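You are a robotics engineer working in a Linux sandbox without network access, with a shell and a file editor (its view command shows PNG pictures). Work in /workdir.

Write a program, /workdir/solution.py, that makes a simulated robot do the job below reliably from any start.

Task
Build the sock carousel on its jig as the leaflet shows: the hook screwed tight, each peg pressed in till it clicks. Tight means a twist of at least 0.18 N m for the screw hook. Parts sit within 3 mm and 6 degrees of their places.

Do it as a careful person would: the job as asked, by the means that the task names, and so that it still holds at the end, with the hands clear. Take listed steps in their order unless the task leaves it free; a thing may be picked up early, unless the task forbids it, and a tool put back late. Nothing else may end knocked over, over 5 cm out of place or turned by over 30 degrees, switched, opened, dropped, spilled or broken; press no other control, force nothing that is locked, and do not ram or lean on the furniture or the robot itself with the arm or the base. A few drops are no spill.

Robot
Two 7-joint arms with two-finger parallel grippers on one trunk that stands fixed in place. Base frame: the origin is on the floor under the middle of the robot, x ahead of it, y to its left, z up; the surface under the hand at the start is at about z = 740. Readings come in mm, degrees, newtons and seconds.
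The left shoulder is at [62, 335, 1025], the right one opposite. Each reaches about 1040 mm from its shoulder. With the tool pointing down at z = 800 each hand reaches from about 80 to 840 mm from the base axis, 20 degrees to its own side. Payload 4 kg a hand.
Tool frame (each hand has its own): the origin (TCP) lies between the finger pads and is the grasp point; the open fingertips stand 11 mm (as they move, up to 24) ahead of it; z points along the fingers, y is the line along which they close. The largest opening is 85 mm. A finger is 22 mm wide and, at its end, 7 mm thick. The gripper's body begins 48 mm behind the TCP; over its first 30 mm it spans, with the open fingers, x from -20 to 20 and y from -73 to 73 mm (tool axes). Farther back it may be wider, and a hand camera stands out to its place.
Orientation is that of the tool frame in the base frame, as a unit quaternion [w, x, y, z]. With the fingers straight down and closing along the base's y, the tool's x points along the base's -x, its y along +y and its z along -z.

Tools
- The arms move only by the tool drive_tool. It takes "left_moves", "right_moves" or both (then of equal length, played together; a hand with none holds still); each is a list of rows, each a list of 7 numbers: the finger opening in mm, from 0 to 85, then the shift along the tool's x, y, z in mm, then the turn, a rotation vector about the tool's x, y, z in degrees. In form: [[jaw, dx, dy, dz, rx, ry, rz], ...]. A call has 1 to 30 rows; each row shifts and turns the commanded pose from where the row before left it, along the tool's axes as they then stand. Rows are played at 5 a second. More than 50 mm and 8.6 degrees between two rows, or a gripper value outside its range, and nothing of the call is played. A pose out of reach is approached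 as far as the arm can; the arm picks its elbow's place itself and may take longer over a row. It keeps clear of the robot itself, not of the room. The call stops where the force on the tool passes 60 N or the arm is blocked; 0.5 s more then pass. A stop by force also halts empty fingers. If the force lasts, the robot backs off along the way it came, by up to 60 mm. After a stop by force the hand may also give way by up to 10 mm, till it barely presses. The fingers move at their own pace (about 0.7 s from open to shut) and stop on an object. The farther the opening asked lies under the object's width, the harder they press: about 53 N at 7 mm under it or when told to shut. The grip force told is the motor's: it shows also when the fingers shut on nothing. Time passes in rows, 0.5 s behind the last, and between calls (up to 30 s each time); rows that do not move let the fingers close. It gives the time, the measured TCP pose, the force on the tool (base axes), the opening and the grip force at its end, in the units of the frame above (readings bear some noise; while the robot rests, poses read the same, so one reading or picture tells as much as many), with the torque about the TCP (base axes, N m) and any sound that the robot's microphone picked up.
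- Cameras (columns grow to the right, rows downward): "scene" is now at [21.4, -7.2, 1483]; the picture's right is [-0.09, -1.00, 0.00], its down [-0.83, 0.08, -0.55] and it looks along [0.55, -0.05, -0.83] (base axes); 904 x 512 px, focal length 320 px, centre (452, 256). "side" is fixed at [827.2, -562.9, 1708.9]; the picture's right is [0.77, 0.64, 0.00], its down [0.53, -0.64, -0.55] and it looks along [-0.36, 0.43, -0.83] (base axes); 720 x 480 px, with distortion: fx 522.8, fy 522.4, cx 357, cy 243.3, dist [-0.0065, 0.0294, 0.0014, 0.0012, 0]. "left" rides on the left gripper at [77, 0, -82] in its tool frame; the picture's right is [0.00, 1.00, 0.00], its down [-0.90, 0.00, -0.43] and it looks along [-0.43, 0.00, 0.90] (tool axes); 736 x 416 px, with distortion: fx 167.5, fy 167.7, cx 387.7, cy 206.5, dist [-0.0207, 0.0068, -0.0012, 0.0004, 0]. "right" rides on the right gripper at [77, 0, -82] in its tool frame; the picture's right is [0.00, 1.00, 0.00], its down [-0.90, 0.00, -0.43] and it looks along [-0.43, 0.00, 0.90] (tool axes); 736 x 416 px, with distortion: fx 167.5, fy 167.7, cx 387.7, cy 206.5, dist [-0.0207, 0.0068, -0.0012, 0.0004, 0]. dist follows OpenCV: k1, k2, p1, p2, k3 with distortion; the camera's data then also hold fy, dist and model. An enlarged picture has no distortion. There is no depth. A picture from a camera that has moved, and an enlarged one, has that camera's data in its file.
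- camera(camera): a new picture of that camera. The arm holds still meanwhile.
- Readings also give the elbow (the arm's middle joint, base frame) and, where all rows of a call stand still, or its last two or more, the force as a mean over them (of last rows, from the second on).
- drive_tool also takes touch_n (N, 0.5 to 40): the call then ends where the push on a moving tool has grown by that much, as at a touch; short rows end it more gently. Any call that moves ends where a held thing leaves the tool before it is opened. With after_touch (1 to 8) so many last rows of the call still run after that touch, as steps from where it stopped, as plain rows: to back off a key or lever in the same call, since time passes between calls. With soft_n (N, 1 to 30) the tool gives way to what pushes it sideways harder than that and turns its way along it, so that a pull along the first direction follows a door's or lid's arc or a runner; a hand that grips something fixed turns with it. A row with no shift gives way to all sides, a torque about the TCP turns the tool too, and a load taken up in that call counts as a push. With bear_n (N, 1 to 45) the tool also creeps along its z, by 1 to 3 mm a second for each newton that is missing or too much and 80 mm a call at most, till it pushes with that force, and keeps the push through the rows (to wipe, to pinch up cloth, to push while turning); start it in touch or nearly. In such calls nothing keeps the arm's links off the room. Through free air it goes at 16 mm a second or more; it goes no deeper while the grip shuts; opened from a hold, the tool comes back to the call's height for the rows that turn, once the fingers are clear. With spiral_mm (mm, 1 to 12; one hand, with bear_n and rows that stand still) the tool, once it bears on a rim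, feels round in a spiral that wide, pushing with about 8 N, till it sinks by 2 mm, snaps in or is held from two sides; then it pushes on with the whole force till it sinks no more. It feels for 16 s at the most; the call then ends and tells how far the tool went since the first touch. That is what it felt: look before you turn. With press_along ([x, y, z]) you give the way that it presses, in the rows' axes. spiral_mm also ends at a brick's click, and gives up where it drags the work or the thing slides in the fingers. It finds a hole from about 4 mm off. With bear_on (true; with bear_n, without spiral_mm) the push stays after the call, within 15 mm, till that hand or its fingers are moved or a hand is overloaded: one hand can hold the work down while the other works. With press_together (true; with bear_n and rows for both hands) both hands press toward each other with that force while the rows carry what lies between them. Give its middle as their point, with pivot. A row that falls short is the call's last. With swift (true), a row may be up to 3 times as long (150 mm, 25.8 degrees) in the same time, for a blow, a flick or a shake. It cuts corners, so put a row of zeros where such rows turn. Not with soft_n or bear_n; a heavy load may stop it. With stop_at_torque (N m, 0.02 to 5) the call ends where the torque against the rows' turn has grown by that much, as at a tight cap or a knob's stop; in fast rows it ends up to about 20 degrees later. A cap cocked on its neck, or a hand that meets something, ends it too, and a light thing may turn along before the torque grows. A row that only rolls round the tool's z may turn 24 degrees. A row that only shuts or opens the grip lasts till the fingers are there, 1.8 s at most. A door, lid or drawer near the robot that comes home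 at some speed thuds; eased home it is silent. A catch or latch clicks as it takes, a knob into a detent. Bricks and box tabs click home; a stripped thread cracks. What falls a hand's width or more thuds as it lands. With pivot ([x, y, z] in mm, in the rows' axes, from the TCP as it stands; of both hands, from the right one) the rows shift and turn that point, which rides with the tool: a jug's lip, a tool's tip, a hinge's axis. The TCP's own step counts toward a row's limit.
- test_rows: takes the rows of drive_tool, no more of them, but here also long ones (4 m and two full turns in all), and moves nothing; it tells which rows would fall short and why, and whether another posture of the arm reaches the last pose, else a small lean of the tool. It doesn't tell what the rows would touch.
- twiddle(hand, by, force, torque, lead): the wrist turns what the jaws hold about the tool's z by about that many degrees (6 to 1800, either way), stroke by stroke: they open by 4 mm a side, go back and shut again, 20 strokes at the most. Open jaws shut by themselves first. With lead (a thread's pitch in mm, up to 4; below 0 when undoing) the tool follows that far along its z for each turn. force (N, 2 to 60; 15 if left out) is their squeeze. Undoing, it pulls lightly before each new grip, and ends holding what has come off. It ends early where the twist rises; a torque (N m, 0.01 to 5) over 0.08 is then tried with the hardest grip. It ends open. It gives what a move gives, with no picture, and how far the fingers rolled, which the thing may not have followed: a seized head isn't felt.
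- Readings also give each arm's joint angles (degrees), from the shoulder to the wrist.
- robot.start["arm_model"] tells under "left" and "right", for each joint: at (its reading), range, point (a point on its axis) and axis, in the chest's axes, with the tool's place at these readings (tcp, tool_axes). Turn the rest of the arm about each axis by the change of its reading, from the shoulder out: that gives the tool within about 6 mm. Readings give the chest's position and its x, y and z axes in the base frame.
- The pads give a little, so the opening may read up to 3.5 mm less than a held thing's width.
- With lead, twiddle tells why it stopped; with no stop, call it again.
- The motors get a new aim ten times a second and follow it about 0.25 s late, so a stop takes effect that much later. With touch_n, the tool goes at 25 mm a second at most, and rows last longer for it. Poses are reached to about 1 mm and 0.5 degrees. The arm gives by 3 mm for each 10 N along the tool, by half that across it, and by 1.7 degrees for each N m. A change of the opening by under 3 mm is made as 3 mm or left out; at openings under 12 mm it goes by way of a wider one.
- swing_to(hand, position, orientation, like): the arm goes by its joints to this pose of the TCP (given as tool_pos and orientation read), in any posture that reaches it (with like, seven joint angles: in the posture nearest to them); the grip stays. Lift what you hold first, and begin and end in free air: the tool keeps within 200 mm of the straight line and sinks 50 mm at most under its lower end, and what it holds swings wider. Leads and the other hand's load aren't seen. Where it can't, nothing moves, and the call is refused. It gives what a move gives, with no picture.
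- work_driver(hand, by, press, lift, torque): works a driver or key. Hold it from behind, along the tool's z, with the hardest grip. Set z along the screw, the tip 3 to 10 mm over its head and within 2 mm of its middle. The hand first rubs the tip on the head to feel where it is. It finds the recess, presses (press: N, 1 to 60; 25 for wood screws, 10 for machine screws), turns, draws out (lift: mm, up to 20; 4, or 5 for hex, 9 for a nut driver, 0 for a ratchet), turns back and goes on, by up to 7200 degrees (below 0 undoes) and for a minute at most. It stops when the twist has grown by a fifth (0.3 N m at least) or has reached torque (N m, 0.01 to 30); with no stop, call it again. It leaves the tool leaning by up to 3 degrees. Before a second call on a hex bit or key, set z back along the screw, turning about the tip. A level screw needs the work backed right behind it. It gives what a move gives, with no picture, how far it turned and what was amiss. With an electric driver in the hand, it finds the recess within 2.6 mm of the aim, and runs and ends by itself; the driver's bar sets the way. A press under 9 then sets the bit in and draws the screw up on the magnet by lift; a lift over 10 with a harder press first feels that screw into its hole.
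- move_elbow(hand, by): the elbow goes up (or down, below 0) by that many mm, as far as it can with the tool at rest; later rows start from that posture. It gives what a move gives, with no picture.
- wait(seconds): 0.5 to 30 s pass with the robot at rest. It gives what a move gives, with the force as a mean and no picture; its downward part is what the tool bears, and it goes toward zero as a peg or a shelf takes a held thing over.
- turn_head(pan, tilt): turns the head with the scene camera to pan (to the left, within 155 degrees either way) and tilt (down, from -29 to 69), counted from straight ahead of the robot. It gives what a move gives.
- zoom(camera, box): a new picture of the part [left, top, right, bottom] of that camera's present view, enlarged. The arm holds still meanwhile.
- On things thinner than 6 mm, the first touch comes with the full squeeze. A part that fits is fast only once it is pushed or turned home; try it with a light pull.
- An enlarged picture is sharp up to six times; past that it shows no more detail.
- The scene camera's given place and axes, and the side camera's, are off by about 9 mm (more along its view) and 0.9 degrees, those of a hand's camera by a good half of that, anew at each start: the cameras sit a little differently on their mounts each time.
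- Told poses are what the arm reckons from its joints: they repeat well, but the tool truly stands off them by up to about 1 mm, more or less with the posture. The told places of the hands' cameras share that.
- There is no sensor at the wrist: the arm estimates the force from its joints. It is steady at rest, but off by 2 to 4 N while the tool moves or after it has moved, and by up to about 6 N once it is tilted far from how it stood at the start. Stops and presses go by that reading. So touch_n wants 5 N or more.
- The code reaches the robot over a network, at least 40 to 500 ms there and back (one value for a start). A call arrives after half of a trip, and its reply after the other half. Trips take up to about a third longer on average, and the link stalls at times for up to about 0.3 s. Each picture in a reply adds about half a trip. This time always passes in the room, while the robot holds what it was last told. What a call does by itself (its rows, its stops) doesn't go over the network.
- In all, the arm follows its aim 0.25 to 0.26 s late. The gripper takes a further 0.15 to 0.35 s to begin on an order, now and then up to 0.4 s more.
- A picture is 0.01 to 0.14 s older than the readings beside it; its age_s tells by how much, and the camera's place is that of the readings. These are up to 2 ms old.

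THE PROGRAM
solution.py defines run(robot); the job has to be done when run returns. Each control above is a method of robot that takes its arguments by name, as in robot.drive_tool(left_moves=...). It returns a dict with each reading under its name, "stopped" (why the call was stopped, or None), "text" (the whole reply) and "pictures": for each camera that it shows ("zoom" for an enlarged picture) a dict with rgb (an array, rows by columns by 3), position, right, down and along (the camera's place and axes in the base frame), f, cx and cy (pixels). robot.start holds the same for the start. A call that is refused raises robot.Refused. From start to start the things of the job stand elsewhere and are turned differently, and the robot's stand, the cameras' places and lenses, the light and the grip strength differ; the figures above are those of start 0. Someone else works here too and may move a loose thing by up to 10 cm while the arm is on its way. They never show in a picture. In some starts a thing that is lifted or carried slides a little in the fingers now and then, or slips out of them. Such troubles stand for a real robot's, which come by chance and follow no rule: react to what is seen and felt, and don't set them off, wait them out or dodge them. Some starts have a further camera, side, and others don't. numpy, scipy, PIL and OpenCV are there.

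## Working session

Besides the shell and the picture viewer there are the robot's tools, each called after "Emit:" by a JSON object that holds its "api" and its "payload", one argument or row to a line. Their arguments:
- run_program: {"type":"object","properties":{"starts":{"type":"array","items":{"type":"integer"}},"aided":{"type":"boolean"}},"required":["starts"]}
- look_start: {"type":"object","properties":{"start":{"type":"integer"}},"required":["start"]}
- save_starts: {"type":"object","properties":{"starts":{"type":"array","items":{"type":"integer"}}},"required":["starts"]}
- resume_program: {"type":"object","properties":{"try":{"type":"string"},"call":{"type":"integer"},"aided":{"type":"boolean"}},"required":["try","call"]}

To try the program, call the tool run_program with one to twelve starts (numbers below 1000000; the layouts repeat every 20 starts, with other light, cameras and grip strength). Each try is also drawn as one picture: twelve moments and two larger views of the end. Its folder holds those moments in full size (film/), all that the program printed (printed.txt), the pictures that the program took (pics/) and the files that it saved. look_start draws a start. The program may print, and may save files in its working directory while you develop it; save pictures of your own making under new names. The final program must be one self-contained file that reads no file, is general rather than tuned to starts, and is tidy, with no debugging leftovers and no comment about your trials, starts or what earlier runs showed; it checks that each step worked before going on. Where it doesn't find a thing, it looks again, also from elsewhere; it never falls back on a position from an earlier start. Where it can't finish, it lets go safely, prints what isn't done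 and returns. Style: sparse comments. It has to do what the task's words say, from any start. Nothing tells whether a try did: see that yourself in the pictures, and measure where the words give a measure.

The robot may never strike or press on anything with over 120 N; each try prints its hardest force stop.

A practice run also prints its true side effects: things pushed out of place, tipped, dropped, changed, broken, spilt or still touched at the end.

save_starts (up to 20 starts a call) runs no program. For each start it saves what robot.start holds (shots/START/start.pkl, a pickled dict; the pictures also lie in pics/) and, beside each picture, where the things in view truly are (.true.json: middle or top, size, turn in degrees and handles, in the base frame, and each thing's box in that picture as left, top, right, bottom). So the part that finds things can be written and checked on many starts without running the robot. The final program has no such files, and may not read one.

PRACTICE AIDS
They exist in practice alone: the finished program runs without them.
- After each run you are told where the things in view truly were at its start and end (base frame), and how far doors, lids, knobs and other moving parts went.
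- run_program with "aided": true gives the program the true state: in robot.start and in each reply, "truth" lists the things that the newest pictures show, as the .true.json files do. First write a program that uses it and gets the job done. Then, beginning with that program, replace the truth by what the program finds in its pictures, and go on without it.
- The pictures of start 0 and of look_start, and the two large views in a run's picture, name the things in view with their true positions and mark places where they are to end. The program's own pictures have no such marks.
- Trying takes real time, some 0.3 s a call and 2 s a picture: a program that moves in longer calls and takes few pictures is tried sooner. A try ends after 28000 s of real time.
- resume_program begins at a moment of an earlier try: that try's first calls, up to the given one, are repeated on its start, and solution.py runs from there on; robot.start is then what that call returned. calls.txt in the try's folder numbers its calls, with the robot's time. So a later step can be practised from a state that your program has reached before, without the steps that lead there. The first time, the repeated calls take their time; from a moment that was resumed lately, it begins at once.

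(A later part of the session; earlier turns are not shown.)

```bash
cd /workdir; cat src/b_parts.py src/c_kinds.py
```

```text
# ---------------------------------------------------------------- the kit and the gripper

def jig_shape():
    """Origin on the table under the key, x toward one of the forks."""
    s = Shape(3).add(board_shape(), turn(z=45))
    post, fork, screw = Shape(1.5), Shape(2), Shape()
    post.cylinder(0, 0, 22, 12, 69.6)
    post.block(-8, 8, -8, 8, 70, 76)
    post.rectangle(-8, 8, -8, 8, 69.8)
    post.rectangle(-7, 7, -7, 7, 77)
    fork.block(109.6, 123.2, -17.9, 17.9, 12, 82)
    fork.rectangle(109.6, 123.2, -17.9, 17.9, 12)
    for x in (109.6, 123.2):
        fork.line((x, -11, 82.1), (x, 11, 82.1))
    for side in (1, -1):
        y0, y1 = sorted((14 * side, 17.9 * side))
        fork.block(109.6, 123.2, y0, y1, 82, 89.6)
        fork.rectangle(109.6, 123.2, y0, y1, 89.6)
        for x in (109.6, 123.2):
            fork.line((x, 17.9 * side, 12), (x, 17.9 * side, 89.6))
    screw.arc(100.3, 0, 12.5, 4.5)
    for k in range(4):
        s.add(fork, turn(z=90 * k)).add(screw, turn(z=90 * k + 45))
    return s.add(post)


def board_shape():
    s = Shape(3)
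    s.box(-119.8, 119.8, -119.8, 119.8, 0, 12, foot=False)
    return s


def hub_shape():
    s, quarter = Shape(1.2), Shape(1.2)
    s.cylinder(0, 0, 29.1, -2, 10, foot=False)
    s.arc(0, 0, 0, 29.1)
    s.box(-9.7, 9.7, -9.7, 9.7, 10, 21.5)
    s.drum(0, 0, 4, 21.5, 44.4, 8)
    s.tube((0, 0, 21.5), (0, 0, 44.4), 4)
    s.arc(0, 0, 45.3, 3)
    corners = [(10.9, 10.9), (26.8, 10.9), (10.9, 26.8)]
    quarter.prism([*corners[:2], (20.4, 20.4), corners[2]], 10, 21.4)
    for z in (10, 21.4):
        for end in corners[1:]:
            quarter.line((*corners[0], z), (*end, z))
    for corner in corners:
        quarter.line((*corner, 10), (*corner, 21.4))
    quarter.arc(0, 0, 21.4, 28.9, 22, 68)
    quarter.drum(20.1, 0, 2.7, 10, 17.8, 8)
    quarter.tube((20.1, 0, 10), (20.1, 0, 17.8), 2.75)
    quarter.arc(20.1, 0, 18.8, 2.2)
    for k in range(4):
        s.add(quarter, turn(z=90 * k))
    return Shape().add(s, shift(z=2))


def arm_shape():
    """Origin under the middle, x from the pin hole toward the tip."""
    s = Shape(1.5)
    s.box(-74.9, 74.9, -9.9, 9.9, 0, 12)
    s.rectangle(-52.2, -16, -2.05, 2.05, 12)
    s.marks = np.array([(x, 0, z, z == 0) for x in range(-49, -18, 2) for z in (0, 12)], float)
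    for z in (0, 12):
        s.arc(-66, 0, z, 3.17)
        for x in SLOTS.values():
            s.rectangle(x - 10.5, x + 10.5, -5.2, 5.2, z)
    return s


def cover_shape():
    s = Shape(1.5)
    s.cylinder(0, 0, 29, 0, 10)
    s.arc(0, 0, 0, 4.5)
    s.arc(0, 0, 10, 4.5)
    return s


def hook_shape():
    """Origin under the nut, the ring in the x-z plane."""
    s = Shape(1.2, 0.35)
    s.cylinder(0, 0, 14.2, 0, 17.5)
    s.drum(0, 0, 12, 17.5, 19.2)
    s.arc(0, 0, 19.2, 12.1)
    s.drum(0, 0, 2.5, 19, 34, 6)
    path = [(0, 0, 20.5), (0, 0, 34)]
    path += [(20.3 * np.cos(a), 0, 58 + 20.3 * np.sin(a)) for a in np.radians(np.linspace(-44, 188, 14))]
    for a, b in zip(path, path[1:]):
        s.tube(a, b, 3.3)
    for x, _, z in path[1:]:
        s.block(x - 2.2, x + 2.2, -2.2, 2.2, z - 2.2, z + 2.2)
    return s


def peg_head_shape():
    """Origin under the head, x along it; its edges are rounded."""
    s, r = Shape(1.0, 0.5), 1.8
    x, y, z0, z1 = 14 - r, 7 - r, r, 14 - r
    s.block(-14, 14, -y, y, z0, z1)
    s.block(-x, x, -7, 7, z0, z1)
    s.block(-x, x, -y, y, 0, 14)
    s.block(-13.3, 13.3, -6.3, 6.3, 0.7, 13.3)
    for a in (1, -1):
        for z in (z0, z1):
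            s.tube((-x, a * y, z), (x, a * y, z), r)
            s.tube((a * x, -y, z), (a * x, y, z), r)
        for b in (1, -1):
            s.tube((a * x, b * y, z0), (a * x, b * y, z1), r)
    return s


def peg_shape():
    s, legs, face = peg_head_shape(), Shape(), Shape(1.5)
    s.block(-9.4, 9.4, -4.4, 4.4, -13, 0)
    s.rectangle(-3.5, 3.5, -4.4, 4.4, -59.6)
    legs.prism([(-9.5, -15), (-3.8, -59.6), (3.8, -59.6), (9.5, -15)], -4.4, 4.4)
    lines = [[(9.4, 0), (9.4, -13), (1.6, -13), (1.6, -29)], [(0, -44), (2.2, -47.5), (0, -51)],
             [(2.4, -31), (6.3, -15), (9.5, -15), (5.7, -52), (3.5, -59.6)]]
    for line, side in product(lines, (1, -1)):
        for (x0, z0), (x1, z1) in zip(line, line[1:]):
            face.line((side * x0, z0, 0), (side * x1, z1, 0))
    face.arc(0, -34, 0, 2.3)
    return s.add(legs.add(face, shift(z=4.4)).add(face, shift(z=-4.4)), turn(x=90))


def rest_shape():
    s = Shape(3)
    s.block(-110, 110, -55, 55, 0, 70)
    s.rectangle(-110, 110, -55, 55, 70)
    return s


def leaflet_shape():
    """Origin on the table in the middle of the front edge, x toward the back."""
    s, side = Shape(5), Shape()
    side.prism([(0, 0), (195, 0), (124, 266)], -210, 210)
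    s.line((0, -210, 0), (0, 210, 0))
    for y in (-210, 210):
        s.line((0, y, 0), (124, y, 266))
    return s.add(side, turn(x=90))


def finger_reach(gap):
    """How far the fingertips stand ahead of the TCP."""
    return min(24.2, -32.4 + np.sqrt(57.15 ** 2 - (gap / 2 - 5.3) ** 2))


def gripper_boxes(gap):
    """The two pads first, then the knuckles, the body, the camera and the wrist."""
    tip, y = finger_reach(gap), gap / 2
    finger = [(-11, 11, y, y + 9, tip - 37, tip), (-19, 19, y - 2, y + 22, tip - 58, tip - 37),
              (-19, 19, 0, y / 2 + 47, -62, tip - 58)]
    boxes = [(x0, x1, *sorted((side * y0, side * y1)), z0, z1)
             for x0, x1, y0, y1, z0, z1 in finger for side in (1, -1)]
    return boxes + [(-20, 20, -65 - y / 4, 65 + y / 4, -95, -54), (64, 100, -15, 15, -118, -80),
                    (-55, 38, -38, 38, -125, -82), (-45, 80, -46, 46, -168, -125), (-45, 45, -45, 45, -310, -168)]


@cache
def gripper_shape(gap, camera=True):
    s = Shape()
    for box in gripper_boxes(gap)[:None if camera else 7]:
        s.block(*box)
    return s


@cache
def gripper_cloud(gap):
    """Points on the gripper, and the room that each needs."""
    points, needs = [], []
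    for k, box in enumerate(gripper_boxes(gap)):
        low, high = np.reshape(box, (3, 2)).T
        step = 7 if k < 2 else 13 if k < 8 else 24
        grid = np.stack(np.meshgrid(*[np.linspace(a, b, int((b - a) / step) + 2) for a, b in zip(low, high)]), -1)
        points.append(grid[((grid == low) | (grid == high)).any(-1)])
        needs.append(np.full(len(points[-1]), 1.5 if k < 2 else 4.0 if k < 6 else 7.0))
    return np.vstack(points), np.concatenate(needs)


SLOTS = {"red": 4.2, "yellow": 56.1}
JIG, HUB, ARM, COVER, HOOK = jig_shape(), hub_shape(), arm_shape(), cover_shape(), hook_shape()
HEAD, PEG, REST, LEAFLET = peg_head_shape(), peg_shape(), rest_shape(), leaflet_shape()
HOLES = [shift(x, y, 70) for x in (-75, -25, 25, 75) for y in (-30, 30)]
CAMERA = shift(77, 0, -82) @ turn(z=90) @ turn(x=-25.55)


# ---------------------------------------------------------------- kinds of parts and their seats

class Lie:
    """A usual way for a part to lie on the table.

    `height` is that of its upper side, `yaws` are the turns that give outlines of their own, and
    `twins` the further turns that only its marks tell apart.
    """

    def __init__(self, shape, pose, height, yaws=range(0, 360, 10), twins=(0,)):
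        self.shape, self.pose = shape.moved(pose), pose
        self.height, self.yaws, self.twins = height, yaws, twins


class Grip:
    """The tool's pose in the part's frame."""

    def __init__(self, pose, width, cost=0.0):
        self.pose, self.width, self.cost = pose, width, cost


def pinches(tips, width, yaws=(0, 180), leans=(0, 9, -9, 17, -17, 25, -25), cost=0.0, lie=np.eye(4)):
    """Grips from above with the fingertips at `tips`, leaning about the line along which they close."""
    return [Grip(inv(lie) @ shift(*tips) @ shift(z=11 * abs(np.sin(np.radians(lean)))) @ turn(z=yaw) @ turn(y=lean)
                 @ downward(0, 0, finger_reach(width)), width, cost) for yaw in yaws for lean in leans]


def diameters(z, width, cost=0.0):
    return [((0, 0, z), turn(z=a)[:3, 0], width, cost) for a in range(0, 180, 15)]


class Kind:
    """A kind of part.

    `handles` are (point, closing line, width, cost) for gripping it however it lies. It fits its seat
    at the `turns`, enters it `entry` higher up, and is in once it stands less than `slack` too high.
    """

    def __init__(self, name, shape, colour, lies, grips, handles, turns, entry, slack):
        self.name, self.shape, self.colour = name, shape, colour
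        self.lies, self.grips, self.handles = lies, grips, handles
        self.turns, self.entry, self.slack = turns, entry, slack


def hub_kind():
    lies = [Lie(HUB, np.eye(4), 16, (0,), (0, 22, 45, 67))]
    grips = pinches((0, 0, 3), 58, range(45, 360, 90))
    grips += pinches((0, 0, 3), 58, [a for a in range(0, 360, 15) if a % 90 != 45], cost=0.5)
    return Kind("hub", HUB, "white", lies, grips, diameters(6, 58) + diameters(38, 8, 1), range(0, 360, 90), 8, 4)


def arm_kind():
    lies = [Lie(ARM, np.eye(4), 12, range(0, 180, 4), (0, 180)),
            Lie(ARM, shift(z=12) @ turn(x=180), 12, (), (0, 180))]
    grips = [grip for x, cost in ((-8, 0), (7, 0.3), (-26, 0.6)) for grip in pinches((x, 0, 2.5), 20, cost=cost)]
    handles = [((x, 0, 6), line, width, abs(x) / 40) for x in (-55, -26, 0, 30, 60)
               for line, width in (((0, 1, 0), 20), ((0, 0, 1), 12))]
    return Kind("arm", ARM, "teal", lies, grips, handles, (0,), 12, 3.5)


def cover_kind():
    lies = [Lie(COVER, np.eye(4), 10, (0,))]
    handles = diameters(5, 58) + [(apply(turn(z=a), (20, 0, 5)), (0, 0, 1), 10, 1) for a in range(0, 360, 45)]
    return Kind("cover", COVER, "white", lies, pinches((0, 0, 2), 58, range(0, 360, 20)), handles,
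                range(0, 360, 40), 24, 4)


def hook_kind():
    lies = [Lie(HOOK, shift(-35, 0, 14.4) @ turn(y=96) @ turn(z=roll), 12) for roll in (73, -73)]
    grips = list(RING_GRIPS)
    for lie in lies:
        grips += pinches((-26, 0, 3.5), 28, lie=lie.pose)
    for roll in range(3, 360, 10):
        grips += pinches((9.6, 0, 4.5), 19, (90, 270), (0,), 1.0, turn(y=90) @ turn(z=roll))
    handles = diameters(9, 28) + [((0, 0, 9.6), (0, 0, 1), 19, 2), ((0, 0, 76), (0, 1, 0), 7, 2)]
    return Kind("hook", HOOK, "teal", lies, grips, handles, range(0, 360, 20), 14, 3)


def peg_kind(colour):
    handles = [((0, 0, -17), (1, 0, 0), 19, 0), ((0, 0, -24), (0, 1, 0), 9, 0.5),
               ((0, 0, 7), (0, 1, 0), 14, 1), ((0, 0, 7), (1, 0, 0), 28, 1)]
    return Kind(colour + " peg", PEG, colour, [], pinches((0, 0, 3), 14), handles, (0, 180), 61, 12)


RING_GRIPS = pinches((0, 0, 41), 7, leans=(0,))
THUMBS = [grip for yaw in range(0, 360, 90) for lean in (0, 9, -9, 17, -17)
          for grip in pinches((-6 * np.sign(lean), 0, 14.9), 0, (0,), (lean,), yaw % 180 / 300, turn(z=yaw))]
KINDS = {"hub": hub_kind(), "arm": arm_kind(), "cover": cover_kind(), "hook": hook_kind(),
         "red": peg_kind("red"), "yellow": peg_kind("yellow")}


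class Part:
    """A part that isn't built in. It has a `lie` on the table, stands in a hole, or is `stray`."""

    def __init__(self, kind, pose, lie=None, stray=False):
        self.kind, self.pose, self.lie, self.stray = kind, pose, lie, stray

    @property
    def middle(self):
        return apply(self.pose, self.kind.shape.cloud.mean(0))

    def grips(self):
        grips = list(self.kind.grips)
        if tilt(self.pose) < 6 or (self.lie and self.lie.yaws):
            return grips
        up = self.pose[2, :3]
        for point, line, width, cost in self.kind.handles:
            if abs(up @ line) < 0.55:
                across = unit(np.cross(line, up))
                frame = shift(*point)
                frame[:3, :3] = np.c_[across, line, np.cross(across, line)]
                grips += [grip for grip in pinches((0, 0, -3.5), width, cost=cost, lie=inv(frame))
                          if self.kind.shape.clearance(apply(grip.pose, gripper_cloud(width + 8)[0])).min() > 0]
        return grips


class Seat:
    """A place in the carousel, in the jig's frame, and the seat whose part carries it."""

    def __init__(self, kind, place, base=None):
        self.kind, self.place, self.base = KINDS[kind], place, base
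        self.filled = self.done = False
        self.forced = False     # pushed with full force before, with no click: it had clicked already

    def fill(self, filled):
        """A peg isn't done before it has clicked."""
        self.filled, self.done = bool(filled), bool(filled) and self.kind.shape is not PEG


def carousel():
    hub = Seat("hub", shift(z=69.8))
    arms = [Seat("arm", turn(z=90 * k) @ shift(86.1, 0, 82.4), hub) for k in range(4)]
    cover = Seat("cover", shift(z=94.6), hub)
    pegs = [Seat(colour, arm.place @ shift(x, 0, 12), arm) for colour, x in SLOTS.items() for arm in arms]
    return [hub, *arms, cover, Seat("hook", shift(z=104.6), cover), *pegs]
```

```bash
cd /workdir; cat src/f_find.py src/g_plan.py; cat work/ed.py work/tq.py
```

```text
# ---------------------------------------------------------------- finding things

CELL = 2.5
GROUND = np.stack(np.meshgrid(np.arange(80, 980, CELL), np.arange(-720, 720, CELL)), -1)


def footprint(shape, T, half):
    return shape.outline(lambda points: apply(T, points)[:, :2] / CELL + half, (2 * half + 1,) * 2)


def grown(mask, mm):
    return cv2.dilate(mask, cv2.getStructuringElement(cv2.MORPH_ELLIPSE, (2 * int(mm / CELL) + 1,) * 2))


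class Survey:
    """Pictures of the table from above, merged into ground plans."""

    def __init__(self, views):
        self.views = views
        self.known = Shape()

    def plan(self, colour, height):
        points = np.dstack([GROUND, np.full(GROUND.shape[:2], TABLE + height)])
        total, weight = np.zeros(GROUND.shape[:2], np.float32), 1e-6
        for view in self.views:
            pixels = view.project(points)
            free = 1 - Shape().add(view.mask).add(self.known).outline(view.project, view.size)
            steep = unit(view.eye - points)[..., 2] ** 12
            w = view.sample(cv2.erode(free, None).astype(np.float32), pixels) * view.inside(pixels) * steep
            total += w * view.sample(view.tints[colour].astype(np.float32), pixels)
            weight = weight + w
        return (total / weight).astype(np.float32)

    def search(self, colour, height, shape, yaws, count=1, rim=None):
        """The best places on the table for the shape, with their scores."""
        plan = self.plan(colour, height)
        half = int((np.linalg.norm(shape.cloud[:, :2], axis=1).max() + 30) / CELL)
        best, turned = np.full(plan.shape, -1.0), np.zeros(plan.shape)
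        for yaw in yaws:
            own = footprint(shape, turn(z=yaw), half)
            band = footprint(rim, turn(z=yaw), half) if rim else grown(own, 13) - grown(own, 3)
            score = cv2.filter2D(plan, -1, own / own.sum() - band / band.sum(), borderType=cv2.BORDER_CONSTANT)
            turned[score > best] = yaw
            best = np.maximum(best, score)
        found = []
        for _ in range(count):
            cell = np.unravel_index(best.argmax(), best.shape)
            T = shift(*GROUND[cell], TABLE) @ turn(z=turned[cell])
            found.append((best[cell], T))
            taken = shape.outline(lambda p: (apply(T, p)[:, :2] - GROUND[0, 0]) / CELL, best.shape[::-1])
            best[(grown(taken, 15) > 0) | (np.linalg.norm(GROUND - GROUND[cell], axis=2) < 20)] = -1
        return found

    def showing(self, shape, T, count=1):
        """The pictures that show the shape at T best."""
        points = apply(T, shape.cloud)

        def worth(view):
            seen = view.inside(view.project(points)) & ~view.mask.hides(view.eye, points)
            seen &= ~self.known.hides(view.eye, points, -3)
            return seen.mean() ** 2 * view.f / np.linalg.norm(view.eye - T[:3, 3]) ** 2
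        return sorted(self.views, key=worth, reverse=True)[:count]

    def refine(self, shape, T, spread=FLAT, count=1):
        return fit(self.showing(shape, T, count), shape, T, spread, COARSE)

    def confirmed(self, shape, guesses, spread=FLAT):
        """The pose, of (score, pose) guesses, that colours and edges bear out best, or None."""
        tried = [(score, *self.refine(shape, T, spread)) for score, T in guesses if score > 0.2]
        score, T, share = max(tried, key=lambda entry: entry[0] + entry[2], default=(0, None, 0))
        return T if share > 0.3 and score + share > 0.9 else None

    def jig(self):
        guesses = self.search("wood", 12, board_shape(), range(-45, 45, 3), 3)
        return self.confirmed(JIG, [(score, T @ turn(z=45)) for score, T in guesses], (20, 20, 5, 0, 0, 10))

    def rest(self):
        return self.confirmed(REST, self.search("wood", 70, REST, range(0, 180, 4), 4))

    def leaflet(self):
        foot, front = Shape(), Shape()
        foot.block(2, 22, -210, 210, 0, 1)
        front.block(-22, -2, -210, 210, 0, 1)
        (score, T), = self.search("white", 0, foot, range(-50, 51, 2), rim=front)
        return self.refine(LEAFLET, T, count=3)[0] if score > 0.25 else None

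    def pegs(self, rest):
        """The pegs that stand in the rest."""
        found = []
        for hole in HOLES:
            views = self.showing(HEAD, rest @ hole, 2)
            share, colour = max((colour_share([view], HEAD, rest @ hole, colour), colour)
                                for colour in SLOTS for view in views)
            if share > 0.35:
                found.append(Part(KINDS[colour], rest @ hole))
        return found

    def lying(self, wanted):
        """Parts that lie on the table, as many of each kind as `wanted` lists at the most."""
        guesses = []
        for kind in dict.fromkeys(wanted):
            for lie in (lie for lie in kind.lies if lie.yaws):
                for score, ground in self.search(kind.colour, lie.height, lie.shape, lie.yaws, 6):
                    if score > 0.42:
                        edges, _, ground = best_lie(self.showing(lie.shape, ground), [lie], ground, COARSE)
                        guesses.append((score + edges, Part(kind, ground @ lie.pose, lie)))
        found, wanted = [], list(wanted)
        for score, part in sorted(guesses, key=lambda guess: -guess[0]):
            if score > 0.85 and part.kind in wanted and not any(overlap(part, other) for other in found):
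                wanted.remove(part.kind)
                found.append(part)
        return found


def overlap(a, b):
    points = apply(inv(b.pose) @ a.pose, a.kind.shape.cloud)
    return np.mean(b.kind.shape.clearance(points) < 5) > 0.3


def carve(views, colour, points, alike):
    """Which points may, and which seem to, lie in something of this colour other than the things `alike`."""
    seen, agree, fresh = np.zeros((3, len(points)))
    for view in views:
        pixels = view.project(points)
        clear = view.inside(pixels) & ~view.mask.hides(view.eye, points, 1.0)
        tinted = clear & (view.sample(view.tints[colour].astype(np.float32), pixels) > 0.35)
        known = cv2.dilate(alike.outline(view.project, view.size), None, iterations=3)
        seen += clear
        agree += tinted
        fresh += tinted & (view.sample(known, pixels) == 0)
    may = agree >= 0.8 * seen
    return may, may & (fresh >= 2)


def lattice(low, high, step):
    return np.stack(np.meshgrid(*[np.arange(a, b, step) for a, b in zip(low, high)], indexing="ij"), -1)


def lumps(grid, solid):
    """The connected sets of solid points, the largest first."""
    labels, count = ndimage.label(solid.reshape(grid.shape[:3]), np.ones((3, 3, 3)))
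    sizes = np.bincount(labels.ravel(), minlength=count + 1)[1:]
    return [grid[labels == k + 1] for k in np.argsort(-sizes)[:8] if sizes[k] >= 5]


def traces(views, colour, alike):
    """Spots, on the table or up on something, where an unknown thing of this colour seems to be."""
    grid = lattice((*GROUND[0, 0], TABLE + 4), (*GROUND[-1, -1], TABLE + 150), 7)
    return [lump.mean(0) for lump in lumps(grid, carve(views, colour, grid.reshape(-1, 3), alike)[1])]


def likely_poses(shape, grid, may, lump, count):
    """Poses in which the shape covers the lump and keeps to where it may be, found by random climbs."""
    rng, step = np.random.default_rng(0), grid[0, 0, 1, 2] - grid[0, 0, 0, 2]
    middle = shape.cloud.mean(0)
    own = lattice(shape.cloud.min(0) - 30, shape.cloud.max(0) + 30, 2)
    gaps = np.maximum(shape.clearance(own.reshape(-1, 3)), 0).reshape(own.shape[:3])
    body, lump = rng.choice(own[gaps == 0], 120) - middle, rng.choice(lump, 120)
    outside = ndimage.distance_transform_edt(~may.reshape(grid.shape[:3])) * step

    def read(field, cells):
        return ndimage.map_coordinates(field, np.moveaxis(cells, -1, 0), order=1, mode="nearest").mean(1)

    def cost(turns, places):
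        R = turns.as_matrix()
        world = body @ R.transpose(0, 2, 1) + places[:, None]
        inner = (lump - places[:, None]) @ R + middle
        return (read(outside, (world - grid[0, 0, 0]) / step) + np.maximum(TABLE - world[..., 2], 0).mean(1)
                + 0.5 * read(gaps, (inner - own[0, 0, 0]) / 2))

    turns, places = Rotation.from_quat(rng.normal(size=(200, 4))), np.tile(lump.mean(0), (200, 1))
    costs = cost(turns, places)
    for size in np.geomspace(1, 0.05, 250):
        tried = (Rotation.from_rotvec(rng.normal(0, 0.5 * size, (200, 3))) * turns,
                 places + rng.normal(0, 7 * size, (200, 3)))
        new = cost(*tried)
        better = (new < costs)[:, None]
        turns = Rotation.from_quat(np.where(better, tried[0].as_quat(), turns.as_quat()))
        places, costs = np.where(better, tried[1], places), np.minimum(new, costs)
    poses = []
    for k in np.argsort(costs):
        T = shift(*places[k]) @ turn(*turns[int(k)].as_rotvec(degrees=True)) @ shift(*-middle)
        if len(poses) < count and all(apart(T, U)[0] > 8 or apart(T, U)[1] > 18 for U in poses):
            poses.append(T)
    return poses


def stray_pose(views, kind, spot, alike):
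    """The score and the pose of a part that lies in any way near the spot."""
    grid = lattice((*spot[:2] - 100, TABLE + 1.5), (*spot[:2] + 100, TABLE + 200), 3)
    may, seems = carve(views, kind.colour, grid.reshape(-1, 3), alike)
    found = lumps(grid, seems)
    if not found:
        return 0.0, None
    lump = max(found, key=lambda points: len(points) ** 0.5 / (25 + np.linalg.norm(points.mean(0) - spot)))
    free = (6, 6, 6, 12, 12, 12)
    rough = [match(views[::2], kind.shape, T, free, COARSE) for T in likely_poses(kind.shape, grid, may, lump, 24)]
    rough.sort(key=lambda entry: -entry[0])
    return max((match(views, kind.shape, T, free) for _, T in rough[:4]), key=lambda entry: entry[0])


# ---------------------------------------------------------------- planning

HOVER = 60.0    # how far over a grip the hand stops to look
BACK = 70.0     # how far the hands draw back from a part that they pass
SLANT = 130.0   # the straight way in to a part that is hemmed in
BOUNDS = np.array([(-np.inf, -630, TABLE), (930, 750, np.inf)])     # the table, and walls that may stand beside it


def spare(room, tools, gap, load=np.zeros((0, 3))):
    """The least room, in mm, that the gripper and its load have to spare at these tool poses."""
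    points, needs = gripper_cloud(round(gap))
    points, needs = np.vstack([points, load]), np.r_[needs, np.full(len(load), 3.0)]
    world = np.vstack([apply(T, points) for T in tools])
    gaps = np.minimum(room.clearance(world), np.minimum(world - BOUNDS[0], BOUNDS[1] - world).min(1))
    return (gaps.reshape(len(tools), -1) - needs).min()


def cheapest(options):
    """Of (cost, check, value), the value that is cheapest once its slow check is added, and that cost."""
    found, least = None, np.inf
    for cost, check, value in sorted(options, key=lambda option: option[0]):
        if cost >= least:
            break
        cost += check()
        if cost < least:
            found, least = value, cost
    return found, least


class Stance:
    """A hand that comes from above to hold a part at a pose with a grip."""

    def __init__(self, hand, pose, grip, room, hover=HOVER):
        self.hand, self.pose, self.grip, self.room, self.hover = hand, pose, grip, room, hover
        self.tool = pose @ grip.pose
        self.above = shift(z=hover) @ self.tool
        self.jaw = min(grip.width + 20, 82)
        self.strain = np.inf
        lean = tilt(self.tool @ FLIP)
        if lean < 33:
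            self.strain = max(hand.strain(self.tool), hand.strain(self.above)) + (lean / 20) ** 2 + grip.cost / 2
            self.strain += hand.doubt(self.tool)

    @cached_property
    def squeeze(self):
        """A cost for want of room. It also narrows the opening where that helps."""
        width = self.grip.width
        tools = [shift(z=z) @ self.tool for z in (3, 18, 38, self.hover)]
        shut = spare(self.room, tools[:1], width)
        if shut < 0:
            return np.inf
        costs = {}
        for more, cost in ((22, 0.0), (14, 0.1), (8, 0.6)) if width else ((0, 0.0),):
            free = min(shut, spare(self.room, tools, width + more))
            costs[width + more] = cost + 2 * ramp(-free, -3.2, 0) if free >= 0 else np.inf
            if free > 3.2:
                break
        self.jaw = min(costs, key=costs.get)
        return costs[self.jaw]


def stances(hand, poses, grips, room, hover=HOVER):
    made = (Stance(hand, pose, grip, room, hover) for pose in poses for grip in grips)
    return [stance for stance in made if stance.strain < np.inf]


def easiest(options):
    return cheapest((stance.strain, lambda s=stance: s.squeeze, stance) for stance in options)[0]


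def direct(takes, gives):
    """The best of the stances for picking up that also serves for setting down, and the cost of both."""
    onward = {}
    for give in gives:
        onward.setdefault((give.hand, give.grip), []).append(give)
    return cheapest((take.strain + give.strain, lambda t=take, g=give: t.squeeze + g.squeeze, take)
                    for take in takes for give in onward.get((take.hand, take.grip), ()))


def slants(part):
    """Grips from any side, however askew, for a part that is hemmed in."""
    shape = part.kind.shape
    grid = lattice(shape.cloud.min(0) + 0.5, shape.cloud.max(0), 2.5).reshape(-1, 3)
    body = apply(part.pose, grid[shape.clearance(grid) < 0])
    for yaw in range(0, 360, 12):
        frame = shift(*part.middle[:2]) @ turn(z=yaw)
        along, _, up = apply(inv(frame), body).T
        for x, lean in product(np.arange(along.min() + 4, along.max() - 3, 9), range(-65, 66, 13)):
            low = up[np.abs(along - x) < 25].min() + 1.5 + 11 * abs(np.sin(np.radians(lean)))
            tips = frame @ shift(x, 0, low) @ turn(y=lean) @ FLIP
            u, v, w = apply(inv(tips), body).T
            across, held = v[(np.abs(u) < 14) & (w < 2)], np.sum((np.abs(u) < 10) & (w < -1))
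            if held >= 25 and (width := np.ptp(across) + 2.5) < 75:
                tool = tips @ shift(y=across.min() + np.ptp(across) / 2, z=-finger_reach(0.75 * width))
                yield Grip(inv(part.pose) @ tool, width, width / 20 + 60 / held + (lean / 40) ** 2)


def way_in(hands, part, room):
    """The hand and the grip that get best at a part that is hemmed in, or None."""
    def tight(grip):
        tool, jaw = part.pose @ grip.pose, grip.width + 9
        way = [tool @ shift(z=-back) for back in np.linspace(15, SLANT, 6)]
        way += [shift(z=z) @ way[-1] for z in (30, 60, 100)]
        load = apply(inv(grip.pose), part.kind.shape.cloud)
        free = (spare(room, [tool], jaw) > -1.5 and spare(room, way, jaw) > 0 and spare(room, way, jaw, load) > -4
                and part.kind.shape.clearance(apply(grip.pose, gripper_cloud(round(jaw))[0])).min() > 0)
        return 0 if free else np.inf

    options = []
    for grip, hand in product(slants(part), hands):
        tool = part.pose @ grip.pose
        cost = grip.cost + max(hand.strain(tool), hand.strain(tool @ shift(z=-SLANT))) + hand.doubt(tool)
        options.append((cost, partial(tight, grip), (hand, grip)))
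    return cheapest(options)[0]


def route(hand, goal, room):
    """Poses to the goal that rise no higher than needed and keep the wrist off its stops, or None."""
    start = hand.aim
    gap = hand.gap if hand.part else max(hand.gap, hand.jaw)
    load = hand.load.cloud
    at_goal = spare(room, [goal], gap, load)
    if at_goal < -2:
        return None
    enough = min(16, spare(room, [start], gap, load), at_goal) - 1.5
    rolled = -hand.sign * hand.read("joint angles")[6]

    def rolls(poses):
        return np.unwrap([rolled] + [hand.posture(T)[2] for T in [start, *poses]], period=360)[1:]

    extra = min((0, 360, -360), key=lambda more: np.abs(rolls(between(start, goal, more))).max() + abs(more) / 99)
    for height in np.arange(min(start[2, 3], goal[2, 3]), TABLE + 480, 25):
        A, B = (shift(z=max(height - T[2, 3], 0)) @ T for T in (start, goal))
        poses = [hand.within_reach(T) for T in between(start, A) + between(A, B, extra) + between(B, goal)] or [goal]
        middles = [shift(*(T - U)[:3, 3] / 2) @ U for T, U in zip([start, *poses], poses)]
        if spare(room, poses + middles, gap, load) >= enough:
            return poses
    return None


def passing_jaws(hold, grip):
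    """Openings with which one hand can let go and the other take hold, or None where they'd clash."""
    far = shift(z=TABLE + 1000)
    jaws = []
    for mine, other in ((hold, grip), (grip, hold)):
        room = Shape().add(gripper_shape(other.width), far @ other.pose)
        tools = [far @ mine.pose @ shift(z=-back) for back in (0, 20, 45)]
        jaws.append(next((mine.width + more for more in (22, 12) if spare(room, tools, mine.width + more) > 0), None))
    return jaws if all(jaws) else None


def meeting(shape, giver, hold, taker, grip, room, x):
    """The part's pose in the air at which the hands can best pass it, and the cost."""
    def tight(ways):
        roomy = (spare(room, tools, own.width + 22, apply(inv(own.pose), shape.cloud)) > 25 for _, own, tools in ways)
        return 0 if all(roomy) else np.inf

    a, b = hold.pose[:3, 2], grip.pose[:3, 2]
    across = unit(a - b)
    up = -unit(a + b + 0.01 * hold.pose[:3, 0])
    up = unit(up - across * (up @ across))
    R = np.eye(4)
    R[:3, :3] = [taker.sign * np.cross(across, up), taker.sign * across, up]
    R = R @ shift(*-(hold.pose + grip.pose)[:3, 3] / 2)
    pitches = range(0, 360, 30) if a @ b < -0.6 else (0, 25, -25)
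    options = []
    for y, z, pitch in product(range(-250, 251, 100), range(110, 380, 45), pitches):
        T = shift(x, y, TABLE + z) @ turn(y=pitch) @ R
        ways = [(hand, own, [T @ own.pose, T @ own.pose @ shift(z=-BACK)])
                for hand, own in ((giver, hold), (taker, grip))]
        cost = z / 150 + sum(max(map(hand.strain, tools)) + hand.doubt(tools[0]) for hand, _, tools in ways)
        options.append((cost, partial(tight, ways), T))
    return cheapest(options)


def crowding(group):
    """A cost for want of room, with the hands in these stances at once."""
    cost = sum(stance.squeeze for stance in group)
    if len(group) == 2:
        a, b = group
        crossed = a.hand.sign * (a.tool - b.tool)[1, 3] < 0
        if crossed or spare(Shape().add(gripper_shape(0), a.tool), [b.tool], 0) < 25:
            return np.inf
        cost += sum(abs(stance.hand.posture(stance.tool)[2]) for stance in group) / 180
    return cost


def sub(path, pairs):
    s = open(path).read()
    for a, b in pairs:
        assert s.count(a) == 1, (path, a, s.count(a))
        s = s.replace(a, b)
    open(path, 'w').write(s)
def between_(path, start, end, new):
    """replace from `start` (inclusive) up to `end` (exclusive; None = end of file)"""
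    s = open(path).read()
    assert s.count(start) == 1, (path, start, s.count(start))
    i = s.index(start); j = len(s) if end is None else s.index(end, i + 1)
    open(path, 'w').write(s[:i] + new + s[j:])
# usage: tq.py run name-prefix [from to]: truth changes of things
import pickle,sys,glob,numpy as np
L=pickle.load(open(glob.glob(f'/workdir/runs/{sys.argv[1]}*')[0]+'/log2.pkl','rb'))
a,b=(int(x) for x in sys.argv[3:5]) if len(sys.argv)>3 else (0,9999)
last=None
for e in L['truth']:
    c=sorted((tuple(int(x) for x in t['centre']),t['tilt']) for t in e['truth'] if t['name'].startswith(sys.argv[2]))
    if c and a<=e['call']<=b and (last is None or any(min(np.abs(np.subtract(x[0],y[0])).max() for y in last)>2 for x in c)):
        print(e['call'],e['t'],[x for x in c if last is None or min(np.abs(np.subtract(x[0],y[0])).max() for y in last)>2],'L',e['left'][:3,3].round(),'R',e['right'][:3,3].round(),e['gaps']); last=c
```

```bash
cd /workdir; cat work/t33.py; ls runs | tail -14; cat work/sv.py work/sm.py
```

```text
exec(open('/workdir/work/tk.py').read())
from multiprocessing import Pool
runs=sorted(glob.glob('runs/034*')+glob.glob('runs/033*'))
def cal(views,hand,jig,mount,reaches,spread):
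    def stage(v):
        hand.mount,hand.jig=mount@nudge(v[:6]),jig@nudge(v[6:]); return [(w,JIG,hand.jig) for w in views]
    return solve(stage,spread,reaches)[1]
SP=(5,5,7,.6,.6,.6,12,12,3,.2,.2,3)
def old(views,h,jig,m): return cal(views,h,jig,m,(12,10,8,6,4,3,2,1.5,1,.7,.7),SP)
def wide(views,h,jig,m): return cal(views,h,jig,m,(24,20,16,14,12,10,8,6,4,3,2,1.5,1,.7,.7),SP)
def multi(views,h,jig,m):
    best=(-1,)
    for x,y,z in [(0,0,0),(0,0,11),(0,0,-11),*product((5,-5),(5,-5),(8,-8))]:
        s=old(views,h,jig,m@shift(x,y,z))
        if s>best[0]: best=(s,h.mount,h.jig)
        if s>.5: break
    s,h.mount,h.jig=best; return s
def one(run):
    L=pickle.load(open(run+'/log2.pkl','rb')); st=L['states'][sorted(L['states'])[-1]]; out=[]
    import re
    calls=[(int(m[1]),m[2]) for m in re.finditer(r'\[(\d+)\] t\S+ calibrate (\w+)',open(run+'/trace.txt').read())][-2:]
    rng=np.random.default_rng(len(run)+calls[0][0])
    for c,side in calls:
        H=st['hands'][side=='right']; es=[e for e in L['views'] if e['call']>c and e['side']==side and e['call']<c+30][:7]
        h=FH(); views=[mkview(e) for e in es]
        for v in views: v.hand=h
        views=[v.behind(REST.moved(st['rest'])) for v in views]
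        for k in range(3):
            d=rng.normal(0,1,9)*(4.5,4.5,9,.45,.45,.45,6,6,.5); m=H['mount']@nudge(d[:6]); J=shift(*d[6:8])@H['jig']@turn(z=d[8]); J[2,3]=TABLE
            row=[]
            for f in map(globals().get,sys.argv[1:]):
                s=f(views,h,J,m); row+=[s,apart(h.mount,H['mount'])[0]]
            out.append(row)
    return out
with Pool(2) as p: A=np.array(sum(p.map(one,runs[::2],1),[]))
for i,n in enumerate(sys.argv[1:]):
    s,e=A[:,2*i],A[:,2*i+1]; print(n,len(s),'ok',np.mean(e<2).round(2),'share ok',np.percentile(s[e<2],[0,5,50]),'share bad',np.sort(s[e>=2])[::-1][:6],e[e>=2][np.argsort(-s[e>=2])][:6])
033_start32
033_start5
034_start16
034_start19
034_start21
034_start23
034_start32
034_start40
034_start42
034_start44
034_start46
034_start47
034_start48
034_start49
# usage: sv.py run v1 v2 ... : show views with their fits
exec(open('/workdir/work/tk.py').read())
run=glob.glob(f'/workdir/runs/{sys.argv[1]}*')[0]
L=pickle.load(open(run+'/log2.pkl','rb'))
ims=[]
for a in sys.argv[2:]:
    n=int(a.rstrip('r')); e=L['views'][n]; im=cv2.imdecode(e['png'],1)[:,:,::-1].copy()
    fs=[f for f in L['fits'] if f['view']==n]
    if fs and not a.endswith('r'):
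        f=max(fs,key=lambda f:f['share'])
        for u in f['px']: cv2.circle(im,tuple(np.round(u*16).astype(int)),12,(255,0,255),-1,cv2.LINE_AA,4)
        cv2.putText(im,f"{f['who']} {f['share']:.2f}",(60,20),0,.6,(0,0,255),2)
    cv2.putText(im,str(n),(5,20),0,.6,(0,0,255),2)
    ims.append(im)
tile(ims,1 if len(ims)==1 else 2 if len(ims)<=6 else 3,'/workdir/work/o.png',1 if len(ims)<=6 else .75)
# usage: sm.py run:v[r] ... : show views of several runs with their FIRST fit
exec(open('/workdir/work/tk.py').read())
ims=[]
for a in sys.argv[1:]:
    r,a=a.split(':'); L=pickle.load(open(glob.glob(f'/workdir/runs/{r}')[0]+'/log2.pkl','rb'))
    n=int(a.rstrip('r')); e=L['views'][n]; im=cv2.imdecode(e['png'],1)[:,:,::-1].copy()
    fs=[f for f in L['fits'] if f['view']==n]
    if fs and not a.endswith('r'):
        f=fs[0]
        for u in f['px']: cv2.circle(im,tuple(np.round(u*16).astype(int)),12,(255,0,255),-1,cv2.LINE_AA,4)
        cv2.putText(im,f"{f['who']} {f['share']:.2f}",(200,20),0,.6,(0,0,255),2)
    cv2.putText(im,r+':'+str(n),(5,20),0,.6,(0,0,255),2)
    ims.append(im)
tile(ims,1 if len(ims)==1 else 2 if len(ims)<=6 else 3,'/workdir/work/o.png',1 if len(ims)<=4 else .75)
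```

```bash
cd /workdir; for r in runs/034*; do echo "=== $r"; grep -h "Trying\|SABOTAGE\|Stopped\|built\|Clearing" $r/printed.txt | cut -c1-130 | head -30; done
```

```text
=== runs/034_start16
[291] Trying again: the hand was stopped while it turned the hook.
[757] The carousel is built.
=== runs/034_start19
[69] Trying again: the hub isn't where it was.
[263] Trying again: the hands can't meet to pass the hook.
[754] The carousel is built.
=== runs/034_start21
[449] SABOTAGE red peg row 3/19 from [ 470.4 -216.   925.3]
[451] Trying again: the red peg has slipped in or out of the right hand.
[500] Trying again: the red peg isn't where it was.
[577] SABOTAGE red peg row 1/11 from [ 447.3 -184.1  985.6]
[579] Trying again: the red peg has slipped in or out of the right hand.
[658] SABOTAGE red peg row 2/10 from [ 428.5 -159.2  912.9]
[660] Trying again: the red peg has slipped in or out of the left hand.
[946] The carousel is built.
=== runs/034_start23
[64] Trying again: the left camera doesn't show the jig clearly.
[127] Trying again: the left camera doesn't show the jig clearly.
[190] Trying again: the left camera doesn't show the jig clearly.
[368] SABOTAGE cover row 9/15 from [ 371.9 -413.4  823.8]
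[370] Trying again: the cover has slipped in or out of the right hand.
[464] SABOTAGE hook row 3/4 from [ 622.9 -104.8  767.7]
[466] Trying again: the hook has slipped in or out of the right hand.
[716] SABOTAGE red peg row 4/12 from [ 439.2 -252.4  925.5]
[718] Trying again: the red peg has slipped in or out of the right hand.
[797] Trying again: the red peg may have tipped over.
[881] Trying again: the left hand can't take the red peg.
[885] Trying again: the red peg has slipped in or out of the right hand.
[1245] The carousel is built.
=== runs/034_start32
[95] SABOTAGE arm row 4/6 from [443.6 408.3 827.5]
[97] Trying again: the arm has slipped in or out of the left hand.
[167] Trying again: the arm isn't where it was.
[237] Trying again: the arm isn't where it was.
[375] Trying again: the arm doesn't go in.
[474] Trying again: the arm doesn't go in.
[570] Trying again: the left hand can't take the arm.
[959] SABOTAGE red peg row 4/8 from [ 331.  -176.9  923.8]
[961] Trying again: the red peg has slipped in or out of the left hand.
[1034] Trying again: the fingers didn't shut squarely on the red peg.
[1189] SABOTAGE yellow peg row 5/6 from [ 324.  -227.7  838. ]
[1191] Trying again: the yellow peg has slipped in or out of the left hand.
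[1413] The carousel is built.
=== runs/034_start40
[310] SABOTAGE red peg row 10/24 from [ 409.8 -182.4  924.5]
[312] Trying again: the red peg has slipped in or out of the left hand.
[429] SABOTAGE red peg row 16/29 from [ 415.3 -283.6  924.2]
[431] Trying again: the red peg has slipped in or out of the right hand.
[532] SABOTAGE red peg row 2/14 from [ 508.5 -123.6  913.6]
[534] Trying again: the red peg has slipped in or out of the left hand.
[772] Trying again: no red peg is seen where a hand can get at it.
[876] Trying again: no red peg is seen where a hand can get at it.
[941] Trying again: no red peg is seen where a hand can get at it.
[1080] Trying again: no red peg is seen where a hand can get at it.
[1145] Trying again: no red peg is seen where a hand can get at it.
[1210] Trying again: no red peg is seen where a hand can get at it.
[1275] Trying again: no red peg is seen where a hand can get at it.
[1377] Trying again: no red peg is seen where a hand can get at it.
[1440] Trying again: no red peg is seen where a hand can get at it.
[1542] Trying again: no red peg is seen where a hand can get at it.
[1605] Trying again: no red peg is seen where a hand can get at it.
[1668] Trying again: no red peg is seen where a hand can get at it.
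[1731] Trying again: no red peg is seen where a hand can get at it.
[1794] Trying again: no red peg is seen where a hand can get at it.
[1794] Stopped: one step failed again and again. Not done: red peg, yellow peg, yellow peg, yellow peg, yellow peg
=== runs/034_start42
[236] Trying again: the hook has slipped in or out of the left hand.
[291] SABOTAGE hook row 2/25 from [ 396.5 -184.3  842.2]
[293] Trying again: the hook has slipped in or out of the left hand.
[382] Trying again: the place for the hook doesn't look as it should.
[429] Trying again: the place for the hook doesn't look as it should.
[475] Trying again: the place for the hook doesn't look as it should.
[521] Trying again: the place for the hook doesn't look as it should.
[567] Trying again: the place for the hook doesn't look as it should.
[613] Trying again: the place for the hook doesn't look as it should.
[659] Trying again: the place for the hook doesn't look as it should.
[705] Trying again: the place for the hook doesn't look as it should.
[751] Trying again: the place for the hook doesn't look as it should.
[797] Trying again: the place for the hook doesn't look as it should.
[797] Stopped: one step failed again and again. Not done: hook, red peg, red peg, red peg, red peg, yellow peg, yellow peg, yellow
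[807] Clearing up: the hook may have tipped over.
=== runs/034_start44
[117] Trying again: the arm has slipped in or out of the left hand.
[183] Trying again: the right hand can't take the arm.
[231] Trying again: the hands can't meet to pass the arm.
[318] Trying again: the left hand can't get there that way.
[668] SABOTAGE red peg row 2/6 from [ 379.  -280.3  924.6]
[670] Trying again: the red peg has slipped in or out of the right hand.
[737] Trying again: no red peg is seen where a hand can get at it.
[802] Trying again: no red peg is seen where a hand can get at it.
[867] Trying again: no red peg is seen where a hand can get at it.
[932] Trying again: no red peg is seen where a hand can get at it.
[997] Trying again: no red peg is seen where a hand can get at it.
[1062] Trying again: no red peg is seen where a hand can get at it.
[1127] Trying again: no red peg is seen where a hand can get at it.
[1192] Trying again: no red peg is seen where a hand can get at it.
[1257] Trying again: no red peg is seen where a hand can get at it.
[1322] Trying again: no red peg is seen where a hand can get at it.
[1387] Trying again: no red peg is seen where a hand can get at it.
[1452] Trying again: no red peg is seen where a hand can get at it.
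[1517] Trying again: no red peg is seen where a hand can get at it.
[1517] Stopped: one step failed again and again. Not done: red peg, yellow peg, yellow peg, yellow peg, yellow peg
=== runs/034_start46
[99] SABOTAGE arm row 2/4 from [491.7 328.9 767.6]
[101] Trying again: the arm has slipped in or out of the left hand.
[260] SABOTAGE hook row 2/4 from [ 382.  -228.3  782.6]
[262] Trying again: the hook has slipped in or out of the left hand.
[571] SABOTAGE yellow peg row 4/6 from [ 523.7 -164.2  839.2]
[573] Trying again: the yellow peg has slipped in or out of the left hand.
[808] The carousel is built.
=== runs/034_start47
[139] Trying again: the arm has slipped in or out of the left hand.
[235] SABOTAGE cover row 7/12 from [ 532.4 -218.   821.6]
[237] Trying again: the cover has slipped in or out of the right hand.
[330] Trying again: the cover didn't come out.
[423] Trying again: the cover didn't come out.
[509] Trying again: no cover is seen where a hand can get at it.
[594] Trying again: no cover is seen where a hand can get at it.
[680] Trying again: no cover is seen where a hand can get at it.
[768] Trying again: no cover is seen where a hand can get at it.
[853] Trying again: no cover is seen where a hand can get at it.
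[939] Trying again: no cover is seen where a hand can get at it.
[1024] Trying again: no cover is seen where a hand can get at it.
[1109] Trying again: no cover is seen where a hand can get at it.
[1195] Trying again: no cover is seen where a hand can get at it.
[1280] Trying again: no cover is seen where a hand can get at it.
[1365] Trying again: no cover is seen where a hand can get at it.
[1365] Stopped: one step failed again and again. Not done: cover, hook, red peg, red peg, red peg, red peg, yellow peg, yellow peg
=== runs/034_start48
[215] SABOTAGE hook row 2/16 from [ 401.1 -221.   910.3]
[217] Trying again: the hook has slipped in or out of the left hand.
[288] SABOTAGE hook row 4/18 from [ 400.9 -120.1  906. ]
[290] Trying again: the hook has slipped in or out of the left hand.
[345] SABOTAGE hook row 2/19 from [ 403.2 -176.   841.2]
[347] Trying again: the hook has slipped in or out of the left hand.
[390] Trying again: no hook is seen where a hand can get at it.
[435] Trying again: no hook is seen where a hand can get at it.
[478] Trying again: no hook is seen where a hand can get at it.
[520] Trying again: no hook is seen where a hand can get at it.
[562] Trying again: no hook is seen where a hand can get at it.
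[604] Trying again: no hook is seen where a hand can get at it.
[646] Trying again: no hook is seen where a hand can get at it.
[688] Trying again: no hook is seen where a hand can get at it.
[733] Trying again: the hook isn't where it was.
[733] Stopped: one step failed again and again. Not done: hook, red peg, red peg, red peg, red peg, yellow peg, yellow peg, yellow
=== runs/034_start49
[329] Trying again: the hand was stopped while it turned the hook.
[563] SABOTAGE red peg row 11/18 from [ 373.6 -245.6  924.4]
[565] Trying again: the red peg has slipped in or out of the right hand.
[639] SABOTAGE red peg row 3/30 from [311.3 -44.5 895.8]
[641] Trying again: the red peg has slipped in or out of the right hand.
[758] Trying again: no red peg is seen where a hand can get at it.
[829] Trying again: no red peg is seen where a hand can get at it.
[900] Trying again: no red peg is seen where a hand can get at it.
[971] Trying again: no red peg is seen where a hand can get at it.
[1042] Trying again: no red peg is seen where a hand can get at it.
[1113] Trying again: no red peg is seen where a hand can get at it.
[1184] Trying again: no red peg is seen where a hand can get at it.
[1255] Trying again: no red peg is seen where a hand can get at it.
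[1371] Trying again: no red peg is seen where a hand can get at it.
[1442] Trying again: no red peg is seen where a hand can get at it.
[1513] Trying again: no red peg is seen where a hand can get at it.
[1584] Trying again: no red peg is seen where a hand can get at it.
[1584] Stopped: one step failed again and again. Not done: red peg, yellow peg, yellow peg, yellow peg, yellow peg
```

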